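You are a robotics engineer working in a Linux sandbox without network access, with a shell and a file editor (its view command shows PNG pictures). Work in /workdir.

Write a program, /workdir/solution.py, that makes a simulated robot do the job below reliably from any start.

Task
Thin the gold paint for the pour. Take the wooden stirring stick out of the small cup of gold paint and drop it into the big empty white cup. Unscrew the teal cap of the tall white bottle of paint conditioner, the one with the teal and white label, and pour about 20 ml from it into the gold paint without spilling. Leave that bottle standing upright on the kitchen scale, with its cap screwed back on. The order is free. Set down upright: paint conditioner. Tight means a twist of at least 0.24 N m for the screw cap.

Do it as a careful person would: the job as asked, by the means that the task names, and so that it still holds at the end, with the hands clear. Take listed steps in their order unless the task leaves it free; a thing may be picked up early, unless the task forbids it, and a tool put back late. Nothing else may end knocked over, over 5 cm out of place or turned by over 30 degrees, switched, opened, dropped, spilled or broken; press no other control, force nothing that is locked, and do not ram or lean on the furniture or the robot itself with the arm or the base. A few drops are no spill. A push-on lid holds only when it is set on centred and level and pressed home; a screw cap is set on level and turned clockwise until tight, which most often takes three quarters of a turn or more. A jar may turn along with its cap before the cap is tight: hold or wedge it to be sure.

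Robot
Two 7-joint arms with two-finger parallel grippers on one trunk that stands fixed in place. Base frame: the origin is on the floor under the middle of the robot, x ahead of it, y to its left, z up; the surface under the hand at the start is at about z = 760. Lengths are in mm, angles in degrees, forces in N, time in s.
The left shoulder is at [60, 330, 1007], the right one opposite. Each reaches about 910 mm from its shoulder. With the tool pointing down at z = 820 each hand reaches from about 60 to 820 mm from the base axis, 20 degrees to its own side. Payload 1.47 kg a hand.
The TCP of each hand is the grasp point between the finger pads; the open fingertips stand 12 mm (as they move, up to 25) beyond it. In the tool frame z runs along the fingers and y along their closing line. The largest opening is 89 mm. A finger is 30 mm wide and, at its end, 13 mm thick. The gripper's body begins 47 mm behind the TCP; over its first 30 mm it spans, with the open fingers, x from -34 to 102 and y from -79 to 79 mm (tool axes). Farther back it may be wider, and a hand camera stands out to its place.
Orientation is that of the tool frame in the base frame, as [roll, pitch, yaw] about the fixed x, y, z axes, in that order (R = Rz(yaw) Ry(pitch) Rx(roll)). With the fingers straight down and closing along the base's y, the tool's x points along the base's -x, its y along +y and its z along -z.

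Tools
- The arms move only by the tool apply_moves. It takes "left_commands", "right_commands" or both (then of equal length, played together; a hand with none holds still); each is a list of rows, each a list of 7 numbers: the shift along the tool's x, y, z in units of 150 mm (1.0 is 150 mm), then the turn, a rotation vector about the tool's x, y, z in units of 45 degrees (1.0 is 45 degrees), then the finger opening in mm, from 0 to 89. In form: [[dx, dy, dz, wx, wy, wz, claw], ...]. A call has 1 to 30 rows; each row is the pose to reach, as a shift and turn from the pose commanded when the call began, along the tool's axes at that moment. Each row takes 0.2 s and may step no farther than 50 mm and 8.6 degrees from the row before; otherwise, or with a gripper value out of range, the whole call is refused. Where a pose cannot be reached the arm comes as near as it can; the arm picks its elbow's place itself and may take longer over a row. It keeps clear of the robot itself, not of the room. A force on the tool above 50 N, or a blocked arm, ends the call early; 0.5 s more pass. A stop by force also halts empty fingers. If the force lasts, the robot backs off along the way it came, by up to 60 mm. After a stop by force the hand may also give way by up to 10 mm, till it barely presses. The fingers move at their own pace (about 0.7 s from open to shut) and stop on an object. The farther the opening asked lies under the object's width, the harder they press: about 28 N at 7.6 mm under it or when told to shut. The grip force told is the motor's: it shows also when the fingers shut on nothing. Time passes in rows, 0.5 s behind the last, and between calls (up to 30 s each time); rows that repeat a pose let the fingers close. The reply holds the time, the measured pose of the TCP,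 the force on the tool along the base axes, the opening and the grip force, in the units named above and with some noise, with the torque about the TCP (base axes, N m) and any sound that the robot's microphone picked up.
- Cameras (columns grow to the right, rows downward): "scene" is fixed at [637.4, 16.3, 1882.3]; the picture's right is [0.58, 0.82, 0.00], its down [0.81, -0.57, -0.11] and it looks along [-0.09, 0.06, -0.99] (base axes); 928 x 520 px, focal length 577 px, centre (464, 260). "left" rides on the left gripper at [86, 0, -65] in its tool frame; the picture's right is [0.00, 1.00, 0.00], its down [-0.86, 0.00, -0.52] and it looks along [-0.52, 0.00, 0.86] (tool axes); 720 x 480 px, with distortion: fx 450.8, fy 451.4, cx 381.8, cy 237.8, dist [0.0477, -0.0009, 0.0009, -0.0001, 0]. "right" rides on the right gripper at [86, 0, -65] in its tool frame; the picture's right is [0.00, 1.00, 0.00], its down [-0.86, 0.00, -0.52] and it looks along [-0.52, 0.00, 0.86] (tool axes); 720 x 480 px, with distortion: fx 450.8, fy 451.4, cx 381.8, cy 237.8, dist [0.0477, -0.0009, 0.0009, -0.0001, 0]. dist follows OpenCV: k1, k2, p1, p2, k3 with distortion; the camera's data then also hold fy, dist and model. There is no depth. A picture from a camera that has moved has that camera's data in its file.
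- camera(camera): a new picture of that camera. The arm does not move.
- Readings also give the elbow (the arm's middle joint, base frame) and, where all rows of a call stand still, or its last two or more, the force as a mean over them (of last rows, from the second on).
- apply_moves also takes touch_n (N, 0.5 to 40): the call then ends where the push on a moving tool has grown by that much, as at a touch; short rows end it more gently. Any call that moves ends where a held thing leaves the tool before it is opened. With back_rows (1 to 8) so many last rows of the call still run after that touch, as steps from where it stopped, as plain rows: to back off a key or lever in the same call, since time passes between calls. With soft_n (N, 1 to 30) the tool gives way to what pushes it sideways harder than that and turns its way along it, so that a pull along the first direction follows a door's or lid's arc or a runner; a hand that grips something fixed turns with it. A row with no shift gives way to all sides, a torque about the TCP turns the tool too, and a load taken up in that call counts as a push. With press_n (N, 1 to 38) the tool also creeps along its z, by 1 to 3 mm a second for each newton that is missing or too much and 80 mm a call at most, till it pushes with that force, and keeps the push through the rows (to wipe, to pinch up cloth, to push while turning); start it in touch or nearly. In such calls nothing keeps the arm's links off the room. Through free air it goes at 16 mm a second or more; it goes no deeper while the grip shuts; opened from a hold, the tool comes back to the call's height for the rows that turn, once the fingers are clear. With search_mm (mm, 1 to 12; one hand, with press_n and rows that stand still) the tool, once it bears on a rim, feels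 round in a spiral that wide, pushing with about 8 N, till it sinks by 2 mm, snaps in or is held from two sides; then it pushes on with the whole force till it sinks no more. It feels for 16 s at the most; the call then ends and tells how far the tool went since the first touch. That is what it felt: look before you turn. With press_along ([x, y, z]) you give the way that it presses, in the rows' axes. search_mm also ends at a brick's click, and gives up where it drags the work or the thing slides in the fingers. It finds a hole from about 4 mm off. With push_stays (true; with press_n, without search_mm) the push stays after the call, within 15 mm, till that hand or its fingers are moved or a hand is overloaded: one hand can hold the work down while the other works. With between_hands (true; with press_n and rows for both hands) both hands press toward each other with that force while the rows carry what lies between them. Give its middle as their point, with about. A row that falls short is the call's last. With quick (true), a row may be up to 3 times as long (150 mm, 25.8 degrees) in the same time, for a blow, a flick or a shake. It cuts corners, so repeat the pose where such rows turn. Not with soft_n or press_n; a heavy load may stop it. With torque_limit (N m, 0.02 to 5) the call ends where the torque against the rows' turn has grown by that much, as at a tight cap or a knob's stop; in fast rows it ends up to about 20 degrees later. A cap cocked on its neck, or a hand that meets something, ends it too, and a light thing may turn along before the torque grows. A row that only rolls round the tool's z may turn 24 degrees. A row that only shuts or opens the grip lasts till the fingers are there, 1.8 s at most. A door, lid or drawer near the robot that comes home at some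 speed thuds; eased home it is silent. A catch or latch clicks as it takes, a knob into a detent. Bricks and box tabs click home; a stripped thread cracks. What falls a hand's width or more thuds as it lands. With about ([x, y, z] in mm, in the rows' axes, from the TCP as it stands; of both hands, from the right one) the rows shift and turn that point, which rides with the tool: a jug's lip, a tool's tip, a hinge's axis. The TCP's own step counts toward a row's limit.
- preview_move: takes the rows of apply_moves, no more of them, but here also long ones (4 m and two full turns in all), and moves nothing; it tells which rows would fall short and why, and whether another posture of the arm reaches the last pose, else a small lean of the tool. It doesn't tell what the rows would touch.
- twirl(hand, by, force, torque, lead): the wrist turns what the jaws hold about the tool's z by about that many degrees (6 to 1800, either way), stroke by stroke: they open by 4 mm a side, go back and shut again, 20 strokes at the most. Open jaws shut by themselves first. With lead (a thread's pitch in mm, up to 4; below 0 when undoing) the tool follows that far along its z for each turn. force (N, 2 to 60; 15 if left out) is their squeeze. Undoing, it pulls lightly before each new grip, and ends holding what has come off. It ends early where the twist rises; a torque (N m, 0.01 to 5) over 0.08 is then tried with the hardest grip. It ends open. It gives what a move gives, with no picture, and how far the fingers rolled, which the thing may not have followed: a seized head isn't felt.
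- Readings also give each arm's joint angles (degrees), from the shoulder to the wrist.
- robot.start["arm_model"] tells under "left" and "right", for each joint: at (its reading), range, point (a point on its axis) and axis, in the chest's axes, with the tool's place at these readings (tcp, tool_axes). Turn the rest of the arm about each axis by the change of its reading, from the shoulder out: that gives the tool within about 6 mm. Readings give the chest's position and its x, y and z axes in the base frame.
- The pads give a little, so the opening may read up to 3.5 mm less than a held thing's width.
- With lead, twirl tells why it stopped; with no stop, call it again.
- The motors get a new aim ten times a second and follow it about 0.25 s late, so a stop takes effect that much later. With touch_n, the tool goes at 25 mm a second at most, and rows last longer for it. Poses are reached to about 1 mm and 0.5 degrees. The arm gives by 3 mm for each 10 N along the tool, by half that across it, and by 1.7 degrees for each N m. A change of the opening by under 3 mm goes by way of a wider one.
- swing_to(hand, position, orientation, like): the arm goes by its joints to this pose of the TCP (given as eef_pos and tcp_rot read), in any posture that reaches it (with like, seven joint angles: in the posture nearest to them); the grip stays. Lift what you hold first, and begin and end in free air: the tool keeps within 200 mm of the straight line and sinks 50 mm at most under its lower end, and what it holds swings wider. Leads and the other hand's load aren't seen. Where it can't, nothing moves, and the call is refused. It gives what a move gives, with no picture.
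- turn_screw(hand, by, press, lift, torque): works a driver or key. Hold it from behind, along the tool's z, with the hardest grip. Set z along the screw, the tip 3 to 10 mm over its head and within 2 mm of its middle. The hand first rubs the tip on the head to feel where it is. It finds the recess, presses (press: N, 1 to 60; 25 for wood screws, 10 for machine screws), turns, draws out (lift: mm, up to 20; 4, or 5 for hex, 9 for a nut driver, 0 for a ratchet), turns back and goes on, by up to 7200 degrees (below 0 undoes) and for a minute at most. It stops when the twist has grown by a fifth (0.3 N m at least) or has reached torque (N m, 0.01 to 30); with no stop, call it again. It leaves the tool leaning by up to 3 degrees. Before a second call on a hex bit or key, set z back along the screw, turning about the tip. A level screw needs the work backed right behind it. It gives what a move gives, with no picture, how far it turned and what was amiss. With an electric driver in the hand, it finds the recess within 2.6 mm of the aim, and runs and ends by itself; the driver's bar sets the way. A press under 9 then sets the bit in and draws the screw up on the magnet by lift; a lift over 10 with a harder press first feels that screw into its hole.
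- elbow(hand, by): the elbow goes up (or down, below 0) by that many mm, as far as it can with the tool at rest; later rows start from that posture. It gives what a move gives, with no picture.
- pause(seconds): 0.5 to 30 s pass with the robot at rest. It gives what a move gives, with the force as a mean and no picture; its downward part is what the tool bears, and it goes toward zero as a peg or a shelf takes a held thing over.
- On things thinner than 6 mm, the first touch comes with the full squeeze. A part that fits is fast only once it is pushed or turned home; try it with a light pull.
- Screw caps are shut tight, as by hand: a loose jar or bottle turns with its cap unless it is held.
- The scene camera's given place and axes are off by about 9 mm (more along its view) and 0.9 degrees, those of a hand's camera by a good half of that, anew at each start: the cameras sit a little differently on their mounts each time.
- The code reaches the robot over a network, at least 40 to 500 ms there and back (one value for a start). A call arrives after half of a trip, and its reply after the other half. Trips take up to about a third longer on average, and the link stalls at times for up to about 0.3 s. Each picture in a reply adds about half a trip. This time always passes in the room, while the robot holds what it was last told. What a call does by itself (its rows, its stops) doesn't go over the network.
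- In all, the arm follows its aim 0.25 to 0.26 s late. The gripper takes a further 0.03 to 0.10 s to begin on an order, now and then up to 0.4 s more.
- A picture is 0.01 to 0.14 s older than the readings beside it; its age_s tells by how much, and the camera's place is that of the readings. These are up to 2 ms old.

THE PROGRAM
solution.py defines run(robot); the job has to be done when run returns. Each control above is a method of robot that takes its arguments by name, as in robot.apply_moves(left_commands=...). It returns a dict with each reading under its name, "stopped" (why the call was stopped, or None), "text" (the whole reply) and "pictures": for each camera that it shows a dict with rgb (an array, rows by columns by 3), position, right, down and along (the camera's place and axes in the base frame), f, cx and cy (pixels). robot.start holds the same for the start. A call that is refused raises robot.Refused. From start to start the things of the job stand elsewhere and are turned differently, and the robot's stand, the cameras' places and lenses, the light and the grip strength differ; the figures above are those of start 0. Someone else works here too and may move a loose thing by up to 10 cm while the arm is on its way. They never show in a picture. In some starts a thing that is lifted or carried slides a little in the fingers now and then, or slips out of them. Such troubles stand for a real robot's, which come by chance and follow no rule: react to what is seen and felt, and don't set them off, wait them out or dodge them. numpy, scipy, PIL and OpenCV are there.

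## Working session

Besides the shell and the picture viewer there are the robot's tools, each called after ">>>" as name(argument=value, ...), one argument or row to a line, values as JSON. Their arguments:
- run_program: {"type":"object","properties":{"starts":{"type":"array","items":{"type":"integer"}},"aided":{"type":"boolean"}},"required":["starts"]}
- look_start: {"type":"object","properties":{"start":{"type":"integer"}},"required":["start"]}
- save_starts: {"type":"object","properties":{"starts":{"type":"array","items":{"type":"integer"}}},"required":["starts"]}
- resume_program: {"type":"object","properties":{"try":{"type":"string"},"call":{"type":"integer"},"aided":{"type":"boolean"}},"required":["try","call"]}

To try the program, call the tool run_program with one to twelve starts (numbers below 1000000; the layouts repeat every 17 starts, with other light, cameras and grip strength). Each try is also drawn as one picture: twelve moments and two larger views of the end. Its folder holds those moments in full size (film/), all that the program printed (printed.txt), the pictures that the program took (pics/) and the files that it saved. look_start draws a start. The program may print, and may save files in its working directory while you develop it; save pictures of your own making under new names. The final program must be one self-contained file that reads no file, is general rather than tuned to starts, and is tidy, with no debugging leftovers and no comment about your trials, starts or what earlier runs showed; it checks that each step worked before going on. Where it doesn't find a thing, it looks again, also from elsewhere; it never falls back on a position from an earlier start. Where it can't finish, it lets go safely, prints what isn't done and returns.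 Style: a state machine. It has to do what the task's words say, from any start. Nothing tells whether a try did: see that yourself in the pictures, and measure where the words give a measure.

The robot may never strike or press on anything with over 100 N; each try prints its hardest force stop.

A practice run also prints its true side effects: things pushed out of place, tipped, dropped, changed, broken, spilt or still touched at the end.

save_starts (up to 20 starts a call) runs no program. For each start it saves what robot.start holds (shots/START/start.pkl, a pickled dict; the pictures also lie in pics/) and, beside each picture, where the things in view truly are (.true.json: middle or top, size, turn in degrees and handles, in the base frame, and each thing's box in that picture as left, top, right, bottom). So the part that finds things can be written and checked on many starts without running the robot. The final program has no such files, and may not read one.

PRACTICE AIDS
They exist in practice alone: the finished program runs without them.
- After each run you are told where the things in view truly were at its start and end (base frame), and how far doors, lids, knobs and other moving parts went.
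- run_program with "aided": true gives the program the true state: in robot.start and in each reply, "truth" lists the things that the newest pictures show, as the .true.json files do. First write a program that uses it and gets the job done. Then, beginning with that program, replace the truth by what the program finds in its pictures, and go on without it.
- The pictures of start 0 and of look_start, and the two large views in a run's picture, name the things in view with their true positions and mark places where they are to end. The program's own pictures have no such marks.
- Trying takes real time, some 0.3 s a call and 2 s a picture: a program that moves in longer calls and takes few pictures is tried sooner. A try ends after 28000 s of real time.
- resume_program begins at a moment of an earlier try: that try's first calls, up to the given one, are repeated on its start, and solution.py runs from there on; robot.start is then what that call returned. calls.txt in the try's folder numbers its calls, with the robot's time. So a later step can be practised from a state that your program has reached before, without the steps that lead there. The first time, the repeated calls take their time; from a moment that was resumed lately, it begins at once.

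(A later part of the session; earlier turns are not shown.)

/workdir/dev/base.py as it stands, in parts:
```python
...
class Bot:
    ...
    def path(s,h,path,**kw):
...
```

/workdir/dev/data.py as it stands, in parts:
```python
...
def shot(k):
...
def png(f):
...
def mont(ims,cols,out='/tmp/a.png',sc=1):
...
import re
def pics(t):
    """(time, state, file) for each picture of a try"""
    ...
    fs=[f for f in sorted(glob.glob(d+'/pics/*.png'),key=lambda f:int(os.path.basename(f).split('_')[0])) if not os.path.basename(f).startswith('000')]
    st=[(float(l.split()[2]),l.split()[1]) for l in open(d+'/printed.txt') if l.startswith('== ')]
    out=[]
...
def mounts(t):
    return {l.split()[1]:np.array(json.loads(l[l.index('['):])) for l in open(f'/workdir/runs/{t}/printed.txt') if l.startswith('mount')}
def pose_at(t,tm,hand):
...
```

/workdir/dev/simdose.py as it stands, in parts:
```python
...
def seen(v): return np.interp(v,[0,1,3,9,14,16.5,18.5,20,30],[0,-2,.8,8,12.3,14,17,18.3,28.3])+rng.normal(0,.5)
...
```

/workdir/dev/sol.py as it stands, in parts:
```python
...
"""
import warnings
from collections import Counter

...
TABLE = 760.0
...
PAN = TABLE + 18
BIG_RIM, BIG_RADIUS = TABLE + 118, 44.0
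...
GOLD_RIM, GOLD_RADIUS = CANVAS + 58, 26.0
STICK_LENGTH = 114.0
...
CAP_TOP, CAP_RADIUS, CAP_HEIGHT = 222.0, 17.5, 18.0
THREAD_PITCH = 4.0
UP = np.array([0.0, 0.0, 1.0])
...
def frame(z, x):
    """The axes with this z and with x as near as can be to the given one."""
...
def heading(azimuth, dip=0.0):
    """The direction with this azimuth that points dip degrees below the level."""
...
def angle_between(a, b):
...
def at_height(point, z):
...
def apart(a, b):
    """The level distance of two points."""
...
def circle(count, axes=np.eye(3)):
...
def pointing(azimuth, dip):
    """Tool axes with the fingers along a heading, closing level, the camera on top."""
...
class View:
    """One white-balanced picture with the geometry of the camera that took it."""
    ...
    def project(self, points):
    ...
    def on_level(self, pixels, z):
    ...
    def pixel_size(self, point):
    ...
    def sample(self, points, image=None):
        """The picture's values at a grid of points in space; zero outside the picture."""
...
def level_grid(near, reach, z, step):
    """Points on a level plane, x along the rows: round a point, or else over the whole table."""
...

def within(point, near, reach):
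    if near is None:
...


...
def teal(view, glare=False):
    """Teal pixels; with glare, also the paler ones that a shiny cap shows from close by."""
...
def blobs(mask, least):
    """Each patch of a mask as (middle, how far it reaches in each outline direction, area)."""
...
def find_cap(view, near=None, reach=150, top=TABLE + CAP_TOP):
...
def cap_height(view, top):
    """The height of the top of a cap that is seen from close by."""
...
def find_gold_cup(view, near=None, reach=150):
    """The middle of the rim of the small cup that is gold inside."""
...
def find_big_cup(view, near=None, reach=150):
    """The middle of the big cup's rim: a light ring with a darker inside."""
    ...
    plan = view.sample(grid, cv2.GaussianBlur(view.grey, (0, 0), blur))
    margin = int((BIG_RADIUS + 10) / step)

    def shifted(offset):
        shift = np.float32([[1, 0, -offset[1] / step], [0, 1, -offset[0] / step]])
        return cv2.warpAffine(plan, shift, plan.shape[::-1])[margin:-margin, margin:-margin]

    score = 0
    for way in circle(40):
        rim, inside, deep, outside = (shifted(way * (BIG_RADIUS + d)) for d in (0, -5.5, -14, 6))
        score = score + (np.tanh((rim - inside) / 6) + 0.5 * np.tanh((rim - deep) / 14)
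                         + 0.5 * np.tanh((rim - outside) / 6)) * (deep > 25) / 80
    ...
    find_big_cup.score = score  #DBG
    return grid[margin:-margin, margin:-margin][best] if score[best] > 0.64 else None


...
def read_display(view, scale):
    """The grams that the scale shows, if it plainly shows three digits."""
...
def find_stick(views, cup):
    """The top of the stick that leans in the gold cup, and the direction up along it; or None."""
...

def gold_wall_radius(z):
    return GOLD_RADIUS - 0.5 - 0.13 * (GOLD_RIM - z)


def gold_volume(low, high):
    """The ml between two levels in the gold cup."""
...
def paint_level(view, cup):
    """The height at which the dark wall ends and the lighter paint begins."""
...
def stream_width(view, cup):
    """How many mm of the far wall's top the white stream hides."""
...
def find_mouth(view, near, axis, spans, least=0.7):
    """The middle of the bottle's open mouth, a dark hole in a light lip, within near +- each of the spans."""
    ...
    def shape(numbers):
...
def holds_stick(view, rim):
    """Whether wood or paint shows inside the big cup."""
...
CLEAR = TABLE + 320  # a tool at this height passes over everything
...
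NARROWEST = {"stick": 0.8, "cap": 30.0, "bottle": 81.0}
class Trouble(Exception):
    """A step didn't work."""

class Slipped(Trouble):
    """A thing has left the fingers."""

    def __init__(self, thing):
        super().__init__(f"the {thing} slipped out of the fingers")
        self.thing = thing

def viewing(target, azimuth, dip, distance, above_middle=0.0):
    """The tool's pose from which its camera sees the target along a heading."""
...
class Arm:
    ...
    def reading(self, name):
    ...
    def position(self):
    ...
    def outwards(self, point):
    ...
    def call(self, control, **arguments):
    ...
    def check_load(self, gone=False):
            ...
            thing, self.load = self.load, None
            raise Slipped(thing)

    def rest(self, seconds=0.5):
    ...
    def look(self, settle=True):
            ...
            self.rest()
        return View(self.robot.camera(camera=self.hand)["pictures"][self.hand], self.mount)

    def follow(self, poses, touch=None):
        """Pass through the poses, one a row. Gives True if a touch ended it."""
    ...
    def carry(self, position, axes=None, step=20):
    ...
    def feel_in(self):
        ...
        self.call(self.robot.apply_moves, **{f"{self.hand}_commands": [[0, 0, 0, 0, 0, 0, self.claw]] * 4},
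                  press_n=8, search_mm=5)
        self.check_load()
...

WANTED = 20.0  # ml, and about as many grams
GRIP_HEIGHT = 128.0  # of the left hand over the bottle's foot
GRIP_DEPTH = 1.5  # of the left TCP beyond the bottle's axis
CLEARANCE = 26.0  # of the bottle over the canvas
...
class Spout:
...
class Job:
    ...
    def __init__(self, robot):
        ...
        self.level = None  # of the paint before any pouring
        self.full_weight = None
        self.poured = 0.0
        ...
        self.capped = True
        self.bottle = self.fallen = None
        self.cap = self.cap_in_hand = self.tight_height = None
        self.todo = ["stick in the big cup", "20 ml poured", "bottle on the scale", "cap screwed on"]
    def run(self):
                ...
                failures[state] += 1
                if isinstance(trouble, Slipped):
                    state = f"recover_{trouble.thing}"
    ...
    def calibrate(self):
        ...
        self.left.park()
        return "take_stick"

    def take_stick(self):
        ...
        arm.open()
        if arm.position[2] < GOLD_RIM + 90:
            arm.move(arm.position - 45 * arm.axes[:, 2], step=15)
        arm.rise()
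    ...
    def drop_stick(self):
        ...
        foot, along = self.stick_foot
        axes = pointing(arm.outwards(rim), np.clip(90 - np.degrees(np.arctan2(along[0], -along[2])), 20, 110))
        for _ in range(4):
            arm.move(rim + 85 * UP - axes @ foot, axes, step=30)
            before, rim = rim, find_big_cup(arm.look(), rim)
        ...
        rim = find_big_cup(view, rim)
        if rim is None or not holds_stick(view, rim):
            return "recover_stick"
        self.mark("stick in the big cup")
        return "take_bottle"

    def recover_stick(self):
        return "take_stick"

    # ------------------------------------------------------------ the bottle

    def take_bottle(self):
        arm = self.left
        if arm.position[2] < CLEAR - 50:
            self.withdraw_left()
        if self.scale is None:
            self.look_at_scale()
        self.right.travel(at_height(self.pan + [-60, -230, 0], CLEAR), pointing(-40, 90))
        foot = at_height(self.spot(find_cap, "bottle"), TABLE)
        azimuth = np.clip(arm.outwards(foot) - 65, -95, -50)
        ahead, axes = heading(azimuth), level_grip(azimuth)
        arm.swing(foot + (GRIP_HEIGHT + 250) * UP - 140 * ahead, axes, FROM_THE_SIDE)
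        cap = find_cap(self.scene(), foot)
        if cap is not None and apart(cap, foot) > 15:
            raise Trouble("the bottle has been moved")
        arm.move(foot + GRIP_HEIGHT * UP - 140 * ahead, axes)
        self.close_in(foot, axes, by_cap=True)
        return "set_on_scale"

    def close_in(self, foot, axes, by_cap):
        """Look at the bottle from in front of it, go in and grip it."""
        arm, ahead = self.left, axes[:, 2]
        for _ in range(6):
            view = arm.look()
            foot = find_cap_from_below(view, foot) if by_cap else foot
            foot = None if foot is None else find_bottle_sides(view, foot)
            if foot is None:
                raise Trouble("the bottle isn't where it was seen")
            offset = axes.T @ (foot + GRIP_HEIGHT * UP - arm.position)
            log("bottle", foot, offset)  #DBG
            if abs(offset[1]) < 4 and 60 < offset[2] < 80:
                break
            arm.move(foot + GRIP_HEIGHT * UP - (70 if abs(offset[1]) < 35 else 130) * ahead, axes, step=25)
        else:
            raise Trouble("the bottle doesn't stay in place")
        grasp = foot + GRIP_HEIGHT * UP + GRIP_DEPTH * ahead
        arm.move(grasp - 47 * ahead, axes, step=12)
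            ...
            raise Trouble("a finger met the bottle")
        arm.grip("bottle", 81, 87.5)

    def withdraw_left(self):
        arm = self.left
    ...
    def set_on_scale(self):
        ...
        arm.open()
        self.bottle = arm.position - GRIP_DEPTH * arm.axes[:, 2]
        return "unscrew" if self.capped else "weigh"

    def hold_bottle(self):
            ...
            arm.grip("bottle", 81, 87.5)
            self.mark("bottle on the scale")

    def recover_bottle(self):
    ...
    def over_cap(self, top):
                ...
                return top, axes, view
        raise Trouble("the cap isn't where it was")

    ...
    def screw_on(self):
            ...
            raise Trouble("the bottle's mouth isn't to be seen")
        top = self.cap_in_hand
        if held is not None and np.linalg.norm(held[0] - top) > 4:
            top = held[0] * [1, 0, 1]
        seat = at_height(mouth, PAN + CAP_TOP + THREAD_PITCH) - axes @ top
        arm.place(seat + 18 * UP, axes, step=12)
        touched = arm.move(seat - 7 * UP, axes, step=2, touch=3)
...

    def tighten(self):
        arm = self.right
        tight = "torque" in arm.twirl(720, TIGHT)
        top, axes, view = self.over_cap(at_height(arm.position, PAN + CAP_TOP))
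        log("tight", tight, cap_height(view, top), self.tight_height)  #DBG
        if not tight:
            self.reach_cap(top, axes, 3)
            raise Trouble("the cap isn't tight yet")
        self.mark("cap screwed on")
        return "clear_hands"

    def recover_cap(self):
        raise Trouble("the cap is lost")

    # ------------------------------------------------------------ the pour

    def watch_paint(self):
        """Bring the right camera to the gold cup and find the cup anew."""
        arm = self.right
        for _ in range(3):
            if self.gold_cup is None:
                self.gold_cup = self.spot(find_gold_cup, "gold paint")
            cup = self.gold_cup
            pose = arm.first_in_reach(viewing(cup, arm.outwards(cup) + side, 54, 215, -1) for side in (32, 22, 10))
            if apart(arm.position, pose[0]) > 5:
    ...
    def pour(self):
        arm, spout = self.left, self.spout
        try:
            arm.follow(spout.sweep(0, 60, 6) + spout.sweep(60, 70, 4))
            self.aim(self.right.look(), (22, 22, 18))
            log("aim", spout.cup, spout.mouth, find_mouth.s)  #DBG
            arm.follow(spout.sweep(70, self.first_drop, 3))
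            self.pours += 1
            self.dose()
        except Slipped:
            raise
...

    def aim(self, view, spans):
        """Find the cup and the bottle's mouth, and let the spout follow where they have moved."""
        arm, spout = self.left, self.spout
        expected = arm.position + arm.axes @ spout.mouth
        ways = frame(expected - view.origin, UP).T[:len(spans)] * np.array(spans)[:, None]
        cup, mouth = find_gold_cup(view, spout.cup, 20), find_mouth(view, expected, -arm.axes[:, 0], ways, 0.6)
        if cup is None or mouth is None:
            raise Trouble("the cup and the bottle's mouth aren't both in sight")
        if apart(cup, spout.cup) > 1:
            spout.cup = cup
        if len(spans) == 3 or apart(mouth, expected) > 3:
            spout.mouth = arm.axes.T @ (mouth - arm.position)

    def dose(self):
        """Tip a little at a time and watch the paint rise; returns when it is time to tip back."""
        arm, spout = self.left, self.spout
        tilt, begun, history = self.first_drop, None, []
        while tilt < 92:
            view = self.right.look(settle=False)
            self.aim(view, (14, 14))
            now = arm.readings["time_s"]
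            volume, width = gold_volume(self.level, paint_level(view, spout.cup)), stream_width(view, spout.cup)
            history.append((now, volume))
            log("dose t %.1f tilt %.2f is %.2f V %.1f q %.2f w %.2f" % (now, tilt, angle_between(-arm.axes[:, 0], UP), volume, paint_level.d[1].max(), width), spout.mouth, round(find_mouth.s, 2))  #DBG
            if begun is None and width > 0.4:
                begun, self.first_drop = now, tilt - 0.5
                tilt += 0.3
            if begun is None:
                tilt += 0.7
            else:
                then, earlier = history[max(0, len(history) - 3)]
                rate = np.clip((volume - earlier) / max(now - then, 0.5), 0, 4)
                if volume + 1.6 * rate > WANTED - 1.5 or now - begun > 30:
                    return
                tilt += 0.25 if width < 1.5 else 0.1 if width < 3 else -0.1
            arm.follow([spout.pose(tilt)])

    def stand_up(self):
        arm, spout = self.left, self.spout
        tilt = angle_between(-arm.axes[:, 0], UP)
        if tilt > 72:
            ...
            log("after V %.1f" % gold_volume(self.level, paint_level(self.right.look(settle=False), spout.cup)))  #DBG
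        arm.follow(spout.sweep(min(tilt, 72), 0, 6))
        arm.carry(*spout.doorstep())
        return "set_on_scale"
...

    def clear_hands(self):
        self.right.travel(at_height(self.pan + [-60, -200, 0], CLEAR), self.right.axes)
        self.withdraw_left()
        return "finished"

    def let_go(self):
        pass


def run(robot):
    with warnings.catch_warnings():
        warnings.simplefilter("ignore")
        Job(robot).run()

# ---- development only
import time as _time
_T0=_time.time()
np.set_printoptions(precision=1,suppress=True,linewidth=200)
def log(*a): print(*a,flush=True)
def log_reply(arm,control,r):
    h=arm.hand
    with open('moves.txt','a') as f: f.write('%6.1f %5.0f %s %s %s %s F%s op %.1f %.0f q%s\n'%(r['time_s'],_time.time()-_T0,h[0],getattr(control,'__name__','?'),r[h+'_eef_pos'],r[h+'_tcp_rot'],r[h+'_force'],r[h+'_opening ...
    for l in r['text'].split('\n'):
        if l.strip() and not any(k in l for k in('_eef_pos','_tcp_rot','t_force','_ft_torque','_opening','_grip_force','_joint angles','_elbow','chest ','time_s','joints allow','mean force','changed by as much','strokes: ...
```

```bash
cd /workdir/dev; cp -r src src_v2; python3 - <<'E'
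import re
def sub(f,a,b,n=1):
    s=open(f).read(); assert s.count(a)>=1,(f,a); assert n!=1 or s.count(a)==1,(f,a,s.count(a)); open(f,'w').write(s.replace(a,b))
A,B,C,D=['src/'+x for x in('a_head.py','b_vision.py','c_arm.py','d_job.py')]
sub(A,'import warnings\n','import time\nimport warnings\n')

# ---- vision
sub(B,'''def within(point, near, reach):''','''def shifted(plan, offset):
    """A plan's values at an offset, in cells, from each of its cells."""
    return cv2.warpAffine(plan, np.float32([[1, 0, -offset[1]], [0, 1, -offset[0]]]), plan.shape[::-1])


def within(point, near, reach):''')
sub(B,'''    margin = int((BIG_RADIUS + 10) / step)

    def shifted(offset):
        shift = np.float32([[1, 0, -offset[1] / step], [0, 1, -offset[0] / step]])
        return cv2.warpAffine(plan, shift, plan.shape[::-1])[margin:-margin, margin:-margin]

    score = 0
    for way in circle(40):
        rim, inside, deep, outside = (shifted(way * (BIG_RADIUS + d)) for d in (0, -5.5, -14, 6))
''','''    margin = int((BIG_RADIUS + 10) / step)
    inner, score = np.s_[margin:-margin, margin:-margin], 0
    for way in circle(40):
        rim, inside, deep, outside = (shifted(plan, way * (BIG_RADIUS + d) / step)[inner] for d in (0, -5.5, -14, 6))
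''')
sub(B,'''grid[margin:-margin, margin:-margin][best] if''','''grid[inner][best] if''')
sub(B,'''def gold_wall_radius(z):''','''def find_lying_stick(view, near=None, reach=60, before=None):
    """A warm bar that wasn't in the view before: its middle and the way to its bare end; or None."""
    step = 2.0
    grid = level_grid(near, reach + STICK_LENGTH / 2, PAN, step)

    def warmth(seen):
        red, _, blue = cv2.split(cv2.GaussianBlur(seen.rgb, (0, 0), max(0.5, 1.2 / seen.pixel_size(grid.mean((0, 1))))))
        return seen.sample(grid, np.clip((red - blue) / (red + 20), 0, 1))

    plan = warmth(view) - (0 if before is None else warmth(before))
    best, best_score = None, 0.55
    find_lying_stick.s = 0  #DBG
    for azimuth in range(0, 180, 4):
        along, across = heading(azimuth) / step, heading(azimuth + 90) / step
        ridge = np.tanh((plan - np.maximum(shifted(plan, 10 * across), shifted(plan, -10 * across))) / 0.06)
        score = sum(shifted(ridge, far * along) for far in np.linspace(-52, 52, 14)) / 14
        cell = np.unravel_index(np.argmax(score), score.shape)
        find_lying_stick.s = max(find_lying_stick.s, score[cell])  #DBG
        if score[cell] > best_score:
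            painted = sum(np.sign(far) * shifted(plan, far * along)[cell] for far in (-45, -35, -25, 25, 35, 45))
            best, best_score = (grid[cell], heading(azimuth + 180 * (painted > 0))), score[cell]
    return best


def gold_wall_radius(z):''')

# ---- arm
sub(C,'''class Slipped(Trouble):
    """A thing has left the fingers."""

    def __init__(self, thing):
        super().__init__(f"the {thing} slipped out of the fingers")
''','''class Lost(Trouble):
    """A thing isn't in the fingers, or where it was put."""

    def __init__(self, thing, how="slipped out of the fingers"):
        super().__init__(f"the {thing} {how}")
''')
sub(C,'raise Slipped(thing)','raise Lost(thing)')
sub(C,'''        return View(self.robot.camera(camera=self.hand)["pictures"][self.hand], self.mount)''',
'''        return View(self.call(self.robot.camera, camera=self.hand)["pictures"][self.hand], self.mount)''')
sub(C,'search_mm=5','search_mm=4')

# ---- job
sub(D,'isinstance(trouble, Slipped)','isinstance(trouble, Lost)')
sub(D,'except Slipped:','except Lost:')
sub(D,'''WANTED = 20.0  # ml, and about as many grams
''','''WANTED = 20.0  # ml, and about as many grams
MENISCUS = 1.7  # ml that the paint's edge doesn't show
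''')
s=open(D).read()
def replace_method(name,new):
    global s
    m=re.search(r'    def %s\(self.*?(?=\n    def |\n    @|\n    # ----|\n\ndef )'%name,s,re.S); assert m,name
    s=s[:m.start()]+new+s[m.end():]

replace_method('take_stick','''    def inspect_paint(self):
        """Look into the gold cup from two sides; gives the stick that leans in it, or None."""
        arm = self.right
        arm.open()
        if apart(arm.position, self.gold_cup) < 120 and arm.position[2] < GOLD_RIM + 90 if self.gold_cup is not None else False:
            arm.move(arm.position - 45 * arm.axes[:, 2], step=15)
        arm.rise()
        cup, views = self.spot(find_gold_cup, "gold paint"), []
        for side in (-22, 24):
            pose = arm.first_in_reach(viewing(cup + 6 * UP, arm.outwards(cup) + side, dip, 220, 4) for dip in (68, 60, 52))
            if not views:
                arm.swing(at_height(pose[0] - 60 * heading(arm.outwards(cup)), CLEAR), pose[1])
            arm.move(*pose)
            views.append(arm.look())
            before, cup = cup, find_gold_cup(views[-1], cup)
            if cup is None or apart(cup, before) > (60, 4)[len(views) - 1]:
                raise Trouble("the gold paint isn't where it was seen")
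        self.gold_cup, self.level = cup, np.mean([paint_level(view, cup) for view in views])
        return find_stick(views, cup)

    def take_stick(self):
        arm = self.right
        stick = self.inspect_paint()
        log("gold", self.gold_cup, "level", self.level, "stick", getattr(find_stick, "d", None))  #DBG
        if stick is None:
            raise Trouble("the stick isn't to be seen in the gold paint")
        top, along = stick
        grasp, axes = arm.first_in_reach(self.stick_grasps(top, along))
        arm.claw = 40.0
        arm.place(grasp - 45 * axes[:, 2], axes)
        cup = find_gold_cup(arm.look(settle=False), self.gold_cup)
        if cup is None or apart(cup, self.gold_cup) > 3:
            raise Trouble("the gold paint has been moved")
        arm.move(grasp - 12 * axes[:, 2], axes, step=12)
        if arm.move(grasp, axes, step=4, touch=3):
            raise Trouble("the fingers met something at the stick")
        self.grip_stick(top, along)
        arm.move(grasp + 40 * along, axes, step=8)
        arm.move(grasp + 60 * along + 70 * UP, axes, step=12)
        return "drop_stick"

    def grip_stick(self, top, along):
        arm = self.right
        arm.grip("stick", 1, 14)
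        self.stick_foot = arm.axes.T @ (top - STICK_LENGTH * along - arm.position), arm.axes.T @ along
''')
s=s.replace('''        if apart(arm.position, self.gold_cup) < 120 and arm.position[2] < GOLD_RIM + 90 if self.gold_cup is not None else False:
''','''        if arm.position[2] < GOLD_RIM + 90:
''')
s=s.replace('''        axes = pointing(arm.outwards(rim), np.clip(90 - np.degrees(np.arctan2(along[0], -along[2])), 20, 110))
        for _ in range(4):
''','''        dip = np.clip(90 - np.degrees(np.arctan2(along[0], -along[2])), 30, 110)
        choices = (pointing(arm.outwards(rim) + side, dip) for side in (0, 30, 60))
        hover, axes = arm.first_in_reach((rim + 85 * UP - axes @ foot, axes) for axes in choices)
        if dip < 45:
            arm.swing(at_height(hover, CLEAR + 40), axes)
        for _ in range(4):
''')
s=s.replace('''        if rim is None or not holds_stick(view, rim):
            return "recover_stick"
''','''        if rim is None or not holds_stick(view, rim):
            raise Lost("stick", "doesn't show in the big cup")
''')
replace_method('recover_stick','''    def recover_stick(self):
        """Find out where the stick has fallen: back into the paint, into the big cup or elsewhere."""
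        arm = self.right
        if self.inspect_paint() is not None:
            return "take_stick"
        arm.park()
        rim = self.spot(find_big_cup, "big cup")
        arm.swing(*viewing(rim, arm.outwards(rim), 90, 280, 5))
        view = arm.look()
        self.big_cup = find_big_cup(view, rim)
        if self.big_cup is None:
            raise Trouble("the big cup isn't where it was seen")
        if not holds_stick(view, self.big_cup):
            return "pick_up_stick"
        self.mark("stick in the big cup")
        return "take_bottle"

    def pick_up_stick(self):
        arm = self.right
        arm.open(35)
        arm.park()
        stick = find_lying_stick(self.scene(), before=View(self.robot.start["pictures"]["scene"]))
        log("lying", stick, find_lying_stick.s)  #DBG
        for go in (arm.swing, arm.move):
            if stick is not None:
                middle = stick[0]
                go(*arm.first_in_reach(viewing(middle, arm.outwards(middle), dip, 380, 5) for dip in (90, 82, 74)))
                stick = find_lying_stick(arm.look(), middle)
                log("lying", stick, find_lying_stick.s)  #DBG
        if stick is None:
            raise Trouble("the stick isn't to be seen")
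        middle, along = stick
        grasp, axes = middle + 25 * along, frame(-UP, along)
        if min(apart(grasp, self.gold_cup), apart(grasp, self.big_cup) - 20) < 55:
            raise Trouble("the stick lies too near a cup")
        arm.swing(at_height(grasp, CLEAR), axes)
        arm.move(at_height(grasp, BIG_RIM + 30), axes)
        if not arm.move(at_height(grasp, TABLE + 15), axes, step=4, touch=2):
            raise Trouble("the fingers didn't reach the stick")
        arm.move(arm.position + 1.0 * UP, axes)
        log("pinch", arm.position, arm.reading("force"))  #DBG
        self.grip_stick(at_height(middle + STICK_LENGTH / 2 * along, arm.position[2] - 24), along)
        arm.move(arm.position + 60 * UP, step=12)
        return "drop_stick"
''')
s=s.replace('''        arm.grip("bottle", 81, 87.5)

    def withdraw_left''','''        self.grip_bottle()

    def grip_bottle(self):
        self.left.grip("bottle", NARROWEST["bottle"], 87.5)
        self.stood = self.left.position, self.left.axes

    def withdraw_left''')
s=s.replace('''            arm.grip("bottle", 81, 87.5)
            self.mark("bottle on the scale")
''','''            self.grip_bottle()
''')
s=s.replace('''        self.bottle = self.fallen = None
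''','''        self.bottle = self.fallen = self.stood = None
''')
s=s.replace('''        self.bottle = arm.position - GRIP_DEPTH * arm.axes[:, 2]
''','''        self.bottle = arm.position - GRIP_DEPTH * arm.axes[:, 2]
        self.mark("bottle on the scale")
''')
s=s.replace('''        self.mark("bottle on the scale")
        weight =''','''        weight =''')
s=s.replace('''        raise Trouble("the cap isn't where it was")''','''        raise Lost("cap", "isn't where it was")''')
replace_method('weigh','''    def read_scale(self):
        readings = []
        for _ in range(4):
            grams = read_display(self.look_at_scale(), self.scale)
            if grams is not None and grams > 200:
                readings.append(grams)
                if len(readings) > 1 and abs(readings[-1] - readings[-2]) <= 1:
                    log("grams", readings)  #DBG
                    return np.mean(readings[-2:])
        raise Trouble("the scale shows no steady weight of the bottle")

    def weigh(self):
        self.left.open()
        weight = self.read_scale()
        self.full_weight = self.full_weight or weight
        self.poured = self.full_weight - weight
        if self.poured < WANTED - 3.5 and self.pours < 4:
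            return "carry_to_paint"
        self.mark("20 ml poured", abs(self.poured - WANTED) <= 4)
        return "take_cap"
''')
s=s.replace('''        top = self.cap_in_hand
        if held is not None and np.linalg.norm(held[0] - top) > 4:
            top = held[0] * [1, 0, 1]
        seat = at_height(mouth, PAN + CAP_TOP + THREAD_PITCH) - axes @ top
''','''        if held is not None and (np.any(np.abs(held[0] - self.cap_in_hand) > [3, 4, 6]) or angle_between(held[1], -UP) > 8):
            print("screw_on: the cap has slid in the fingers")
            return "put_cap_down"
        seat = at_height(mouth, PAN + CAP_TOP + THREAD_PITCH) - axes @ self.cap_in_hand
''')
replace_method('tighten','''    def tighten(self):
        arm = self.right
        top = at_height(self.left.position, PAN + CAP_TOP)
        if arm.load is None:
            self.reach_cap(*self.over_cap(top)[:2], 3)
        if "torque" not in arm.twirl(720, TIGHT):
            raise Trouble("the cap isn't tight yet")
        top, _, view = self.over_cap(top)
        log("tight", cap_height(view, top), self.tight_height)  #DBG
        if cap_height(view, top) > self.tight_height + 2:
            print("tighten: the cap has jammed above its seat")
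            return "unscrew"
        self.mark("cap screwed on")
        return "clear_hands"
''')
replace_method('recover_cap','''    def recover_cap(self):
        """Find out where the cap is: on the bottle's neck or somewhere round it."""
        arm = self.right
        arm.open(52)
        top = at_height(self.left.position, PAN + CAP_TOP)
        arm.travel(top + 60 * UP, pointing(arm.outwards(top), 90))
        if find_cap(arm.look(), top, 15, top[2]) is not None:
            return "unscrew"
        arm.park()
        self.cap = self.spot(lambda view: find_cap(view, top=TABLE + CAP_HEIGHT), "cap")
        log("loose cap", self.cap)  #DBG
        return "weigh"
''')
s=s.replace('''        arm, spout = self.left, self.spout
        try:
''','''        arm, spout = self.left, self.spout
        self.pours += 1
        try:
''').replace('''            self.pours += 1
            self.dose()''','''            self.dose()''')
replace_method('aim','''    def aim(self, view, spans):
        """Find the cup and the bottle's mouth, and let the spout follow; gives True if they have moved."""
        arm, spout = self.left, self.spout
        arm.check_load()
        expected = arm.position + arm.axes @ spout.mouth
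        ways = frame(expected - view.origin, UP).T[:len(spans)] * np.array(spans)[:, None]
        cup, mouth = find_gold_cup(view, spout.cup, 20), find_mouth(view, expected, -arm.axes[:, 0], ways, 0.6)
        if cup is None or mouth is None:
            raise Trouble("the cup and the bottle's mouth aren't both in sight")
        moved = len(spans) == 3 or max(apart(cup, spout.cup), apart(mouth, expected)) > 3
        if moved:
            spout.cup, spout.mouth = cup, arm.axes.T @ (mouth - arm.position)
        return moved
''')
replace_method('dose','''    def dose(self):
        """Tip until a thin stream runs, keep it gentle and watch the paint rise, until it is time to tip back."""
        arm, spout = self.left, self.spout
        tilt, changed, record = self.first_drop, 0.0, []
        while tilt < 92:
            view = self.right.look(settle=False)
            moved, now, step = self.aim(view, (14, 14)), arm.readings["time_s"], 0.7
            if record or stream_width(view, spout.cup) > 0.4:
                if not record:
                    self.first_drop, changed = tilt - 0.7, now
                record.append((now, gold_volume(self.level, paint_level(view, spout.cup)) + MENISCUS))
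                times, volumes = np.array([entry for entry in record if entry[0] > now - 4.5]).T
                rate = np.clip(np.polyfit(times - now, volumes, 1)[0], 0, 4) if len(times) > 2 else 0.0
                lag = 0.5 + np.ptp(times) / max(len(times) - 1, 1)
                note("dose t %.1f tilt %.2f is %.2f V %.1f r %.1f w %.2f" % (now, tilt, angle_between(-arm.axes[:, 0], UP), volumes[-1], rate, stream_width(view, spout.cup)), spout.mouth, round(find_mouth.s, 2))  #DBG
                if volumes[-1] + lag * rate > WANTED or now - record[0][0] > 40:
                    log("stop V %.1f r %.1f lag %.1f after %.0f s" % (volumes[-1], rate, lag, now - record[0][0]))  #DBG
                    return
                step = 0.0
                if now - changed > 3 and not 0.9 < rate < 2:
                    step, changed = np.clip(0.3 * (1.45 - rate), -0.4, 0.5), now
            if step or moved:
                tilt += step
                arm.follow([spout.pose(tilt)])
            else:
                time.sleep(0.25)
''')
s=s.replace('''        arm.follow(spout.sweep(min(tilt, 72), 0, 6))
''','''        if tilt > 3:
            arm.follow(spout.sweep(min(tilt, 72), 0, 6))
''')
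replace_method('clear_hands','''    def clear_hands(self):
        self.look_at_scale()
        if self.left.position[2] < CLEAR - 50:
            self.withdraw_left()
        self.mark("bottle on the scale", False)
        self.read_scale()
        self.mark("bottle on the scale")
        return "finished"
''')
replace_method('let_go','''    def let_go(self):
        """Set down what the hands hold and take them away."""
        for step in (self.empty_right, self.empty_left):
            try:
                step()
            except Trouble as trouble:
                print(f"let_go: {trouble}")

    def empty_right(self):
        arm = self.right
        if arm.load == "cap":
            self.put_cap_down()
        elif arm.load:
            arm.move(at_height(arm.position, TABLE + 25), step=4, touch=2)
        arm.open(52)
        arm.park()

    def empty_left(self):
        arm = self.left
        if arm.load and apart(arm.position, self.stood[0]) > 5:
            if self.spout and apart(arm.position, self.spout.cup) < 150:
                self.stand_up()
            arm.carry(at_height(self.stood[0], CARRY), self.stood[1])
        if arm.load:
            arm.move(self.stood[0] - 10 * UP, step=3, touch=5)
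        if arm.position[2] < CLEAR - 50:
            self.withdraw_left()
''')
open(D,'w').write(s)
E
cat > dbg.py <<'E'

# ---- development only
import time as _time
_T0=_time.time()
np.set_printoptions(precision=1,suppress=True,linewidth=200)
def note(*a):
    with open('log.txt','a') as f: print(*a,file=f)
def log(*a):
    note(*a)
    if a and str(a[0]).startswith(('stop V','after V','grams','lying','pinch','loose','SAB','felt')): print(*a,flush=True)
def log_reply(arm,control,r):
    h=arm.hand
    with open('moves.txt','a') as f: f.write('%6.1f %5.0f %s %s %s %s F%s op %.1f %.0f q%s\n'%(r['time_s'],_time.time()-_T0,h[0],'cam' if r.get('pictures') else 'call',r[h+'_eef_pos'],r[h+'_tcp_rot'],r[h+'_force'],r[h+'_opening'],r[h+'_grip_force'],np.round(r[h+'_joint angles']).astype(int).tolist()))
    if r.get('pictures'): return
    for l in r['text'].split('\n'):
        if l.strip() and not any(k in l for k in('_eef_pos','_tcp_rot','t_force','_ft_torque','_opening','_grip_force','_joint angles','_elbow','chest ','time_s','joints allow','mean force','changed by as much','strokes:')): note('   >> %.1f'%r['time_s'],l[:200])
E
python3 - <<'E'
s=open('/workdir/dev/data.py').read()
s=s.replace("def pics(t):","def logf(t):\n    d=f'/workdir/runs/{t}'\n    return d+'/log.txt' if os.path.exists(d+'/log.txt') else d+'/printed.txt'\ndef pics(t):")
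s=s.replace("open(d+'/printed.txt') if l.startswith('== ')","open(logf(t)) if l.startswith('== ')").replace("open(f'/workdir/runs/{t}/printed.txt') if l.startswith('mount')","open(logf(t)) if l.startswith('mount')")
open('/workdir/dev/data.py','w').write(s)
E
cat > mk.py <<'E'
import glob,sys,os
src=''.join(open(f).read() for f in sorted(glob.glob('/workdir/dev/src/*.py')))
dev=src+open('/workdir/dev/dbg.py').read()
open('/workdir/dev/sol.py','w').write(dev)
final=''.join(l for l in src.splitlines(True) if '#DBG' not in l)
if __name__=='__main__':
    out=final if sys.argv[1]=='final' else dev
    for extra in sys.argv[2:]: out+=open(extra).read()
    compile(out,'solution.py','exec'); open('/workdir/solution.py','w').write(out); print(len(out.splitlines()),'lines')
E
python3 mk.py dev; python3 - <<'E'
import sys; sys.path.insert(0,'/workdir/dev')
from data import *
for k in list(range(100,120)):
    s,T=shot(k); print(k,k%17,s['left_eef_pos'],T['gold paint cup'] if 'gold paint cup' in T else '', T.get('big cup'))
E
grep -rn "camera" /workdir/runs/001*/printed.txt 2>/dev/null | head -3; ls /workdir/runs | head -30 | tr '\n' ' '
```

```text
1516 lines
100 15 [351.9, 171.7, 1135.8] [874.  82. 829.] [ 502. -198.  819.]
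101 16 [331.2, 208.9, 1203.7] [824.  32. 829.] [ 480. -220.  819.]
102 0 [353.2, 168.9, 1180.2] [874.  82. 829.] [ 385. -171.  819.]
103 1 [311.5, 237.3, 1187.3] [824.  32. 829.] [ 419. -191.  819.]
104 2 [341.4, 191.5, 1204.4] [824.  32. 829.] [ 601. -331.  819.]
105 3 [341.7, 191.3, 1132.1] [774.  32. 829.] [ 501. -423.  819.]
106 4 [339.4, 195.2, 1198.6] [824.  32. 829.] [ 557. -330.  819.]
107 5 [344.9, 184.9, 1129.1] [774.  32. 829.] [ 438. -271.  819.]
108 6 [337.0, 199.6, 1178.1] [824.  32. 829.] [ 566. -343.  819.]
109 7 [345.3, 184.6, 1154.5] [874.  32. 829.] [ 602. -368.  819.]
110 8 [329.6, 211.3, 1193.3] [824.  82. 829.] [ 503. -326.  819.]
111 9 [301.9, 249.6, 1198.5] [824.  82. 829.] [ 428. -185.  819.]
112 10 [323.7, 220.3, 1155.3] [824.  32. 829.] [ 470. -286.  819.]
113 11 [336.8, 199.6, 1129.0] [874. -18. 829.] [ 628. -464.  819.]
114 12 [340.3, 193.5, 1128.2] [874.  32. 829.] [ 484. -251.  819.]
115 13 [359.4, 155.6, 1152.1] [824. -18. 829.] [ 442. -358.  819.]
116 14 [337.3, 317.0, 1168.4] [874.  82. 829.] [ 590. -133.  819.]
117 15 [340.5, 193.4, 1174.7] [874.  82. 829.] [ 502. -198.  819.]
118 16 [351.8, 171.6, 1146.4] [824.  32. 829.] [ 480. -220.  819.]
119 0 [343.0, 188.9, 1214.7] [874.  82. 829.] [ 385. -171.  819.]
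002_start0 003_start0 004_start0 005_start0 006_start0 007_start0 008_start11 008_start14 008_start3 010_start0 010_start13 010_start14 010_start3 011_start0 011_start1 011_start11 011_start13 011_start14 011_start2 012_start17 012_start21 012_start22 012_start23 012_start24 012_start25 012_start26 012_start27 012_start28 012_start29 012_start32 
```

```bash
cd /workdir/dev; grep -n "twirl" /workdir/runs/012_start32/calls.txt; ls /workdir/runs/012_start32; ls; cat > x_head.py <<'E'

import pickle as _p, base64 as _b
def resumed(robot,mounts):
    extra=_p.loads(_b.b64decode(EXTRA))
    for k,v in extra.items():
        if k not in robot.start: robot.start[k]=v; print('added',k)
    job=Job(robot); job.right.mount,job.left.mount=map(np.array,mounts)
    return job
E
python3 - <<'E'
import sys; sys.path.insert(0,'/workdir/dev')
from data import *
import base64
s,T=shot(100)
open('/workdir/dev/x_head.py','a').write('EXTRA=%r\n'%base64.b64encode(pickle.dumps({k:json.loads(json.dumps(s[k],default=lambda a:a.tolist())) for k in('arm_model','chest position','chest axes')})))
E
cat > x_cap.py <<'E'
def run(robot):
    job=resumed(robot,([3.441, 5.064, 13.226, 0.337, 0.177, -0.268],[3.026, -1.574, -0.636, 0.051, 0.407, 0.002]))
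    arm=job.right; arm.claw=0.0
    r=robot.camera(camera='right'); print(sorted(r.keys())); print(r['text'][:200])
    t=r['time_s']; time.sleep(0.25); r=robot.camera(camera='right'); print(r['time_s']-t)
    arm.move(arm.position+30*UP,step=8)
    rng=np.random.default_rng(1)
    spot=np.array([650,-160,TABLE])
    for k in range(9):
        h=[250,150,300,80,200,300,250,150,300][k]
        arm.travel(spot+320*UP,pointing(arm.outwards(spot),90)); arm.move(spot+h*UP)
        arm.open(52); arm.rest(3); arm.park()
        v=job.scene()
        c=[(apart(v.on_level(m,TABLE+12),spot),v.on_level(m,TABLE+12),a) for m,e,a in blobs(teal(v),40)]
        c.sort(key=lambda c:c[0]); print(k,h,[(x[1].round(0).tolist(),x[2]) for x in c[:3]])
        p=c[0][1]
        if c[0][0]>300: break
        arm.swing(*viewing(p,arm.outwards(p),90,300,5)); v=arm.look()
        m=min(blobs(teal(v,True),300),key=lambda b:np.linalg.norm(b[0]-v.project(p))); p=v.on_level(m[0],TABLE+12)
        arm.travel(p+66*UP,pointing(arm.outwards(p),90)); v=arm.look()
        m=min(blobs(teal(v,True),300),key=lambda b:np.linalg.norm(b[0]-v.project(p))); p=v.on_level(m[0],TABLE+12)
        print('   at',p,find_cap(v,p,40,TABLE+18))
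        arm.open(60)
        arm.move(at_height(p,TABLE+60)); arm.move(at_height(p,TABLE+25),step=4,touch=3)
        arm.grip('cap',10,45); arm.load=None; print('   grip',arm.reading('opening'),arm.position)
E
python3 mk.py dev x_head.py x_cap.py
```

```text
97:97 149.1 s twirl
212:212 329.7 s twirl
calls.txt
film
film.png
moves.txt
pics
printed.txt
solution.py
base.py
camlib.py
data.py
dbg.py
digits.txt
e1.py
e2.py
e3.py
e4.py
e5.py
e6.py
faces.pkl
kin.py
mk.py
mont.py
mounts.pkl
pm.py
simdose.py
sol.py
src
src_v1
src_v2
t1.py
t10.py
t11.py
t12.py
t2.py
t20.py
t3.py
t4.py
t5.py
t6.py
t7.py
t8.py
t9.py
vis1.py
1550 lines
```

>>> resume_program(
  try="012_start32",
  call=97,
)

```text
start 32: the program crashed; ended at 150 s after 1 calls; force stops 0; side effects: conditioner is still touched; conditioner/cap is still touched; picture: runs/013_start32/film.png
truly, at the start (base frame, mm): gold stirring stick middle [860.0, 72.0, 852.0], turned -145.0 degrees; big cup middle [502.0, -198.0, 819.0], turned 81.0 degrees; paint conditioner bottle middle [403.0, 189.0, 869.0], turned 26.0 degrees; gold paint cup middle [874.0, 82.0, 829.0], turned -90.0 degrees; kitchen scale pan top [538.0, 20.0, 778.0], turned -90.0 degrees; screw cap middle [403.0, 189.0, 973.0], turned 26.0 degrees; kitchen scale tare button middle [434.0, -35.0, 779.0], slid to -0.0 (shut 0.0, open 2.0); kitchen scale middle [520.0, 20.0, 769.0], turned -90.0 degrees
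truly, at the end (base frame, mm): gold stirring stick middle [501.0, -201.0, 821.0], turned 72.0 degrees; big cup middle [502.0, -198.0, 819.0], turned 81.0 degrees; paint conditioner bottle middle [539.0, 19.0, 887.0], turned 59.0 degrees; gold paint cup middle [874.0, 82.0, 829.0], turned -90.0 degrees; kitchen scale pan top [538.0, 20.0, 778.0], turned -90.0 degrees; screw cap middle [540.0, 18.0, 1000.0], turned 69.0 degrees; kitchen scale middle [520.0, 20.0, 769.0], turned -90.0 degrees; kitchen scale tare button middle [434.0, -35.0, 779.0], slid to -0.0 (shut 0.0, open 2.0); riser block middle [777.0, -24.0, 772.0], turned -91.0 degrees; riser block middle [777.0, 223.0, 772.0], turned -94.0 degrees; canvas middle [900.0, 100.0, 791.0], turned -90.0 degrees; gold paint flip lid middle [873.0, -240.0, 858.0], turned to -0.0 degrees (shut 0.0, open 150.0); flip-top cap middle [873.0, -240.0, 848.0], turned -168.0 degrees; metallic gold paint bottle middle [873.0, -240.0, 806.0], turned -168.0 degrees; screw cap middle [833.0, -314.0, 893.0], turned -162.0 degrees; absorbent pad middle [956.0, 101.0, 761.0]
truly, parts that move: kitchen scale tare button slides from 0 (shut) to 2 (open) mm: -0 at the start, -0 to -0 on the way, -0 at the end; gold paint flip lid turns from 0 (shut) to 150 (open) degrees: -0 at the start, -0 to -0 on the way, -0 at the end; hair dryer switch slides from 0 (shut) to 20 (open) mm: -0 at the start, -0 to -0 on the way, -0 at the end
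['pictures', 'stopped', 'taken', 'text']
taken
Traceback (most recent call last):
  File "solution.py", line 1530, in run
    t=r['time_s']; time.sleep(0.25); r=robot.camera(camera='right'); print(r['time_s']-t)
      ~^^^^^^^^^^
KeyError: 'time_s'
```

```bash
cd /workdir/dev; cat > ed.py <<'E'
import re
A,B,C,D=['/workdir/dev/src/'+x for x in('a_head.py','b_vision.py','c_arm.py','d_job.py')]
def sub(f,a,b):
    s=open(f).read(); assert s.count(a)==1,(f,a,s.count(a)); open(f,'w').write(s.replace(a,b))
def method(f,name,new):
    s=open(f).read()
    m=list(re.finditer(r'    def %s\(self.*?(?=\n    def |\n    @|\n    # ----|\n\ndef |\n\nclass |\n\n# ---|\Z)'%name,s,re.S)); assert len(m)==1,name
    open(f,'w').write(s[:m[0].start()]+new+s[m[0].end():])
def function(f,name,new):
    s=open(f).read()
    m=list(re.finditer(r'^def %s\(.*?(?=\n\n\S|\Z)'%name,s,re.S|re.M)); assert len(m)==1,name
    open(f,'w').write(s[:m[0].start()]+new+s[m[0].end():])
E
python3 - <<'E'
import sys; sys.path.insert(0,'/workdir/dev')
from ed import *
sub(C,'self.call(self.robot.camera, camera=self.hand)["pictures"]','self.robot.camera(camera=self.hand)["pictures"]')
sub(D,'''        arm, spout = self.left, self.spout
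        arm.check_load()
        expected''','''        arm, spout = self.left, self.spout
        expected''')
method(D,'dose','''    def dose(self):
        """Tip until a thin stream runs, keep it gentle and watch the paint rise, until it is time to tip back."""
        arm, spout = self.left, self.spout
        tilt, changed, record = self.first_drop, 0.0, []
        while tilt < 92:
            view = self.right.look(settle=False)
            moved, now, step = self.aim(view, (14, 14)), arm.readings["time_s"], 0.7
            if record or stream_width(view, spout.cup) > 0.4:
                if not record:
                    self.first_drop, changed = tilt - 0.7, now
                record.append((now, gold_volume(self.level, paint_level(view, spout.cup)) + MENISCUS))
                times, volumes = np.array([entry for entry in record if entry[0] > now - 5]).T
                rate = np.clip(np.polyfit(times - now, volumes, 1)[0], 0, 4) if len(times) > 1 else 0.0
                period = np.median(np.diff(times)) if len(times) > 1 else 1.0
                remaining = (WANTED - volumes[-1]) / max(rate, 0.7) - (0.2 + 0.6 * period)
                note("dose t %.1f tilt %.2f is %.2f V %.1f r %.1f w %.2f" % (now, tilt, angle_between(-arm.axes[:, 0], UP), volumes[-1], rate, stream_width(view, spout.cup)), spout.mouth, round(find_mouth.s, 2))  #DBG
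                if remaining < 0.7 * period or now - record[0][0] > 40:
                    log("stop V %.1f r %.1f period %.1f rem %.1f after %.0f s" % (volumes[-1], rate, period, remaining, now - record[0][0]))  #DBG
                    time.sleep(float(np.clip(remaining, 0, period)))
                    return
                step = 0.0
                if now - changed > 3 and not 0.9 < rate < 2:
                    step, changed = np.clip(0.3 * (1.45 - rate), -0.4, 0.5), now
            if step or moved:
                tilt += step
                arm.follow([spout.pose(tilt)])
            else:
                arm.rest()
''')
sub('/workdir/dev/x_cap.py','''    r=robot.camera(camera='right'); print(sorted(r.keys())); print(r['text'][:200])
    t=r['time_s']; time.sleep(0.25); r=robot.camera(camera='right'); print(r['time_s']-t)
''','''    r=robot.camera(camera='right'); print(r['taken'])
    t=robot.pause(seconds=0.5)['time_s']; u=robot.pause(seconds=0.5)['time_s']; time.sleep(1.25); print(u-t,robot.pause(seconds=0.5)['time_s']-u)
''')
E
python3 mk.py dev x_head.py x_cap.py
```

```text
1551 lines
```

>>> resume_program(
  try="012_start32",
  call=97,
)

```text
start 32: the program ran to its end; ended at 437 s after 186 calls; force stops 0; side effects: conditioner is still touched; conditioner/cap is still touched; conditioner/cap was dropped, not set down; picture: runs/014_start32/film.png
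truly, at the start (base frame, mm): gold stirring stick middle [860.0, 72.0, 852.0], turned -145.0 degrees; big cup middle [502.0, -198.0, 819.0], turned 81.0 degrees; paint conditioner bottle middle [403.0, 189.0, 869.0], turned 26.0 degrees; gold paint cup middle [874.0, 82.0, 829.0], turned -90.0 degrees; kitchen scale pan top [538.0, 20.0, 778.0], turned -90.0 degrees; screw cap middle [403.0, 189.0, 973.0], turned 26.0 degrees; kitchen scale tare button middle [434.0, -35.0, 779.0], slid to -0.0 (shut 0.0, open 2.0); kitchen scale middle [520.0, 20.0, 769.0], turned -90.0 degrees
truly, at the end (base frame, mm): gold stirring stick middle [501.0, -201.0, 821.0], turned 72.0 degrees; big cup middle [502.0, -198.0, 819.0], turned 81.0 degrees; paint conditioner bottle middle [539.0, 19.0, 887.0], turned 59.0 degrees; gold paint cup middle [874.0, 82.0, 829.0], turned -90.0 degrees; screw cap middle [649.0, -159.0, 769.0], turned -142.0 degrees; kitchen scale middle [520.0, 20.0, 769.0], turned -90.0 degrees; kitchen scale tare button middle [434.0, -35.0, 779.0], slid to -0.0 (shut 0.0, open 2.0); black paint cup middle [730.0, -375.0, 789.0], turned -90.0 degrees; metallic gold paint bottle middle [873.0, -240.0, 806.0], turned -168.0 degrees; silicone oil bottle middle [833.0, -314.0, 829.0], turned -162.0 degrees; flip-top cap middle [873.0, -240.0, 848.0], turned -168.0 degrees; gold paint flip lid middle [873.0, -240.0, 858.0], turned to -0.0 degrees (shut 0.0, open 150.0); screw cap middle [833.0, -314.0, 893.0], turned -162.0 degrees; small cup middle [665.0, -475.0, 789.0], turned -90.0 degrees; squeeze bottle middle [997.0, -149.0, 829.0], turned -90.0 degrees; small cup middle [775.0, -485.0, 789.0], turned -90.0 degrees
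truly, parts that move: kitchen scale tare button slides from 0 (shut) to 2 (open) mm: -0 at the start, -0 to -0 on the way, -0 at the end; gold paint flip lid turns from 0 (shut) to 150 (open) degrees: -0 at the start, -0 to -0 on the way, -0 at the end

1.0999999999999943 2.4000000000000057
0 250 [([651.0, -193.0, 772.0], 140.5)]
   at [ 650.5 -181.6  772. ] [ 648.9 -182.3  778. ]
   grip 34.8 [ 650.6 -182.3  784.8]
1 150 [([658.0, -190.0, 772.0], 142.5)]
   at [ 659.2 -177.7  772. ] [ 657.6 -178.4  778. ]
   grip 34.7 [ 660.1 -178.4  784.9]
2 300 [([651.0, -172.0, 772.0], 138.5)]
   at [ 651.9 -159.8  772. ] [ 650.3 -160.6  778. ]
   grip 34.9 [ 652.2 -160.2  785.1]
3 80 [([649.0, -170.0, 772.0], 140.5)]
   at [ 648.6 -157.3  772. ] [ 646.9 -158.2  778. ]
   grip 34.4 [ 648.9 -157.8  784.7]
4 200 [([656.0, -186.0, 772.0], 140.5)]
   at [ 656.  -173.6  772. ] [ 654.1 -174.3  778. ]
   grip 34.6 [ 656.5 -173.9  784.7]
5 300 [([634.0, -142.0, 772.0], 124.0)]
   at [ 632.5 -129.7  772. ] [ 630.5 -130.6  778. ]
   grip 35.2 [ 631.7 -130.4  784.8]
6 250 [([673.0, -229.0, 772.0], 140.5)]
   at [ 674.  -218.2  772. ] [ 672.2 -218.7  778. ]
   grip 35.1 [ 674.8 -218.   785. ]
7 150 [([649.0, -172.0, 772.0], 138.5)]
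   at [ 649.  -159.6  772. ] [ 647.4 -160.2  778. ]
   grip 35.2 [ 648.5 -159.9  784.9]
8 300 [([651.0, -172.0, 772.0], 137.5)]
   at [ 650.7 -159.7  772. ] [ 648.9 -160.4  778. ]
   grip 34.9 [ 650.7 -158.9  784.7]
```

```bash
cd /workdir/dev; python3 - <<'E'
import mk
from sol import *
from data import *
fs=sorted(glob.glob('/workdir/runs/014_start32/pics/*right.png'))
ims=[]
for f in fs[2:]:
    v=View(png(f)); b=max(blobs(teal(v,True),300),key=lambda b:b[2]); c=b[0].astype(int)
    r=int(np.sqrt(b[2])*0.8)
    ims.append(cv2.resize(v.rgb[max(0,c[1]-r):c[1]+r,c[0]-r:c[0]+r],(160,160)))
mont(ims[::2]+ims[1::2],9)
print(len(ims))
E
```

```text
Traceback (most recent call last):
  File "<stdin>", line 9, in <module>
cv2.error: OpenCV(4.12.0) /io/opencv/modules/imgproc/src/resize.cpp:4208: error: (-215:Assertion failed) !ssize.empty() in function 'resize'
```

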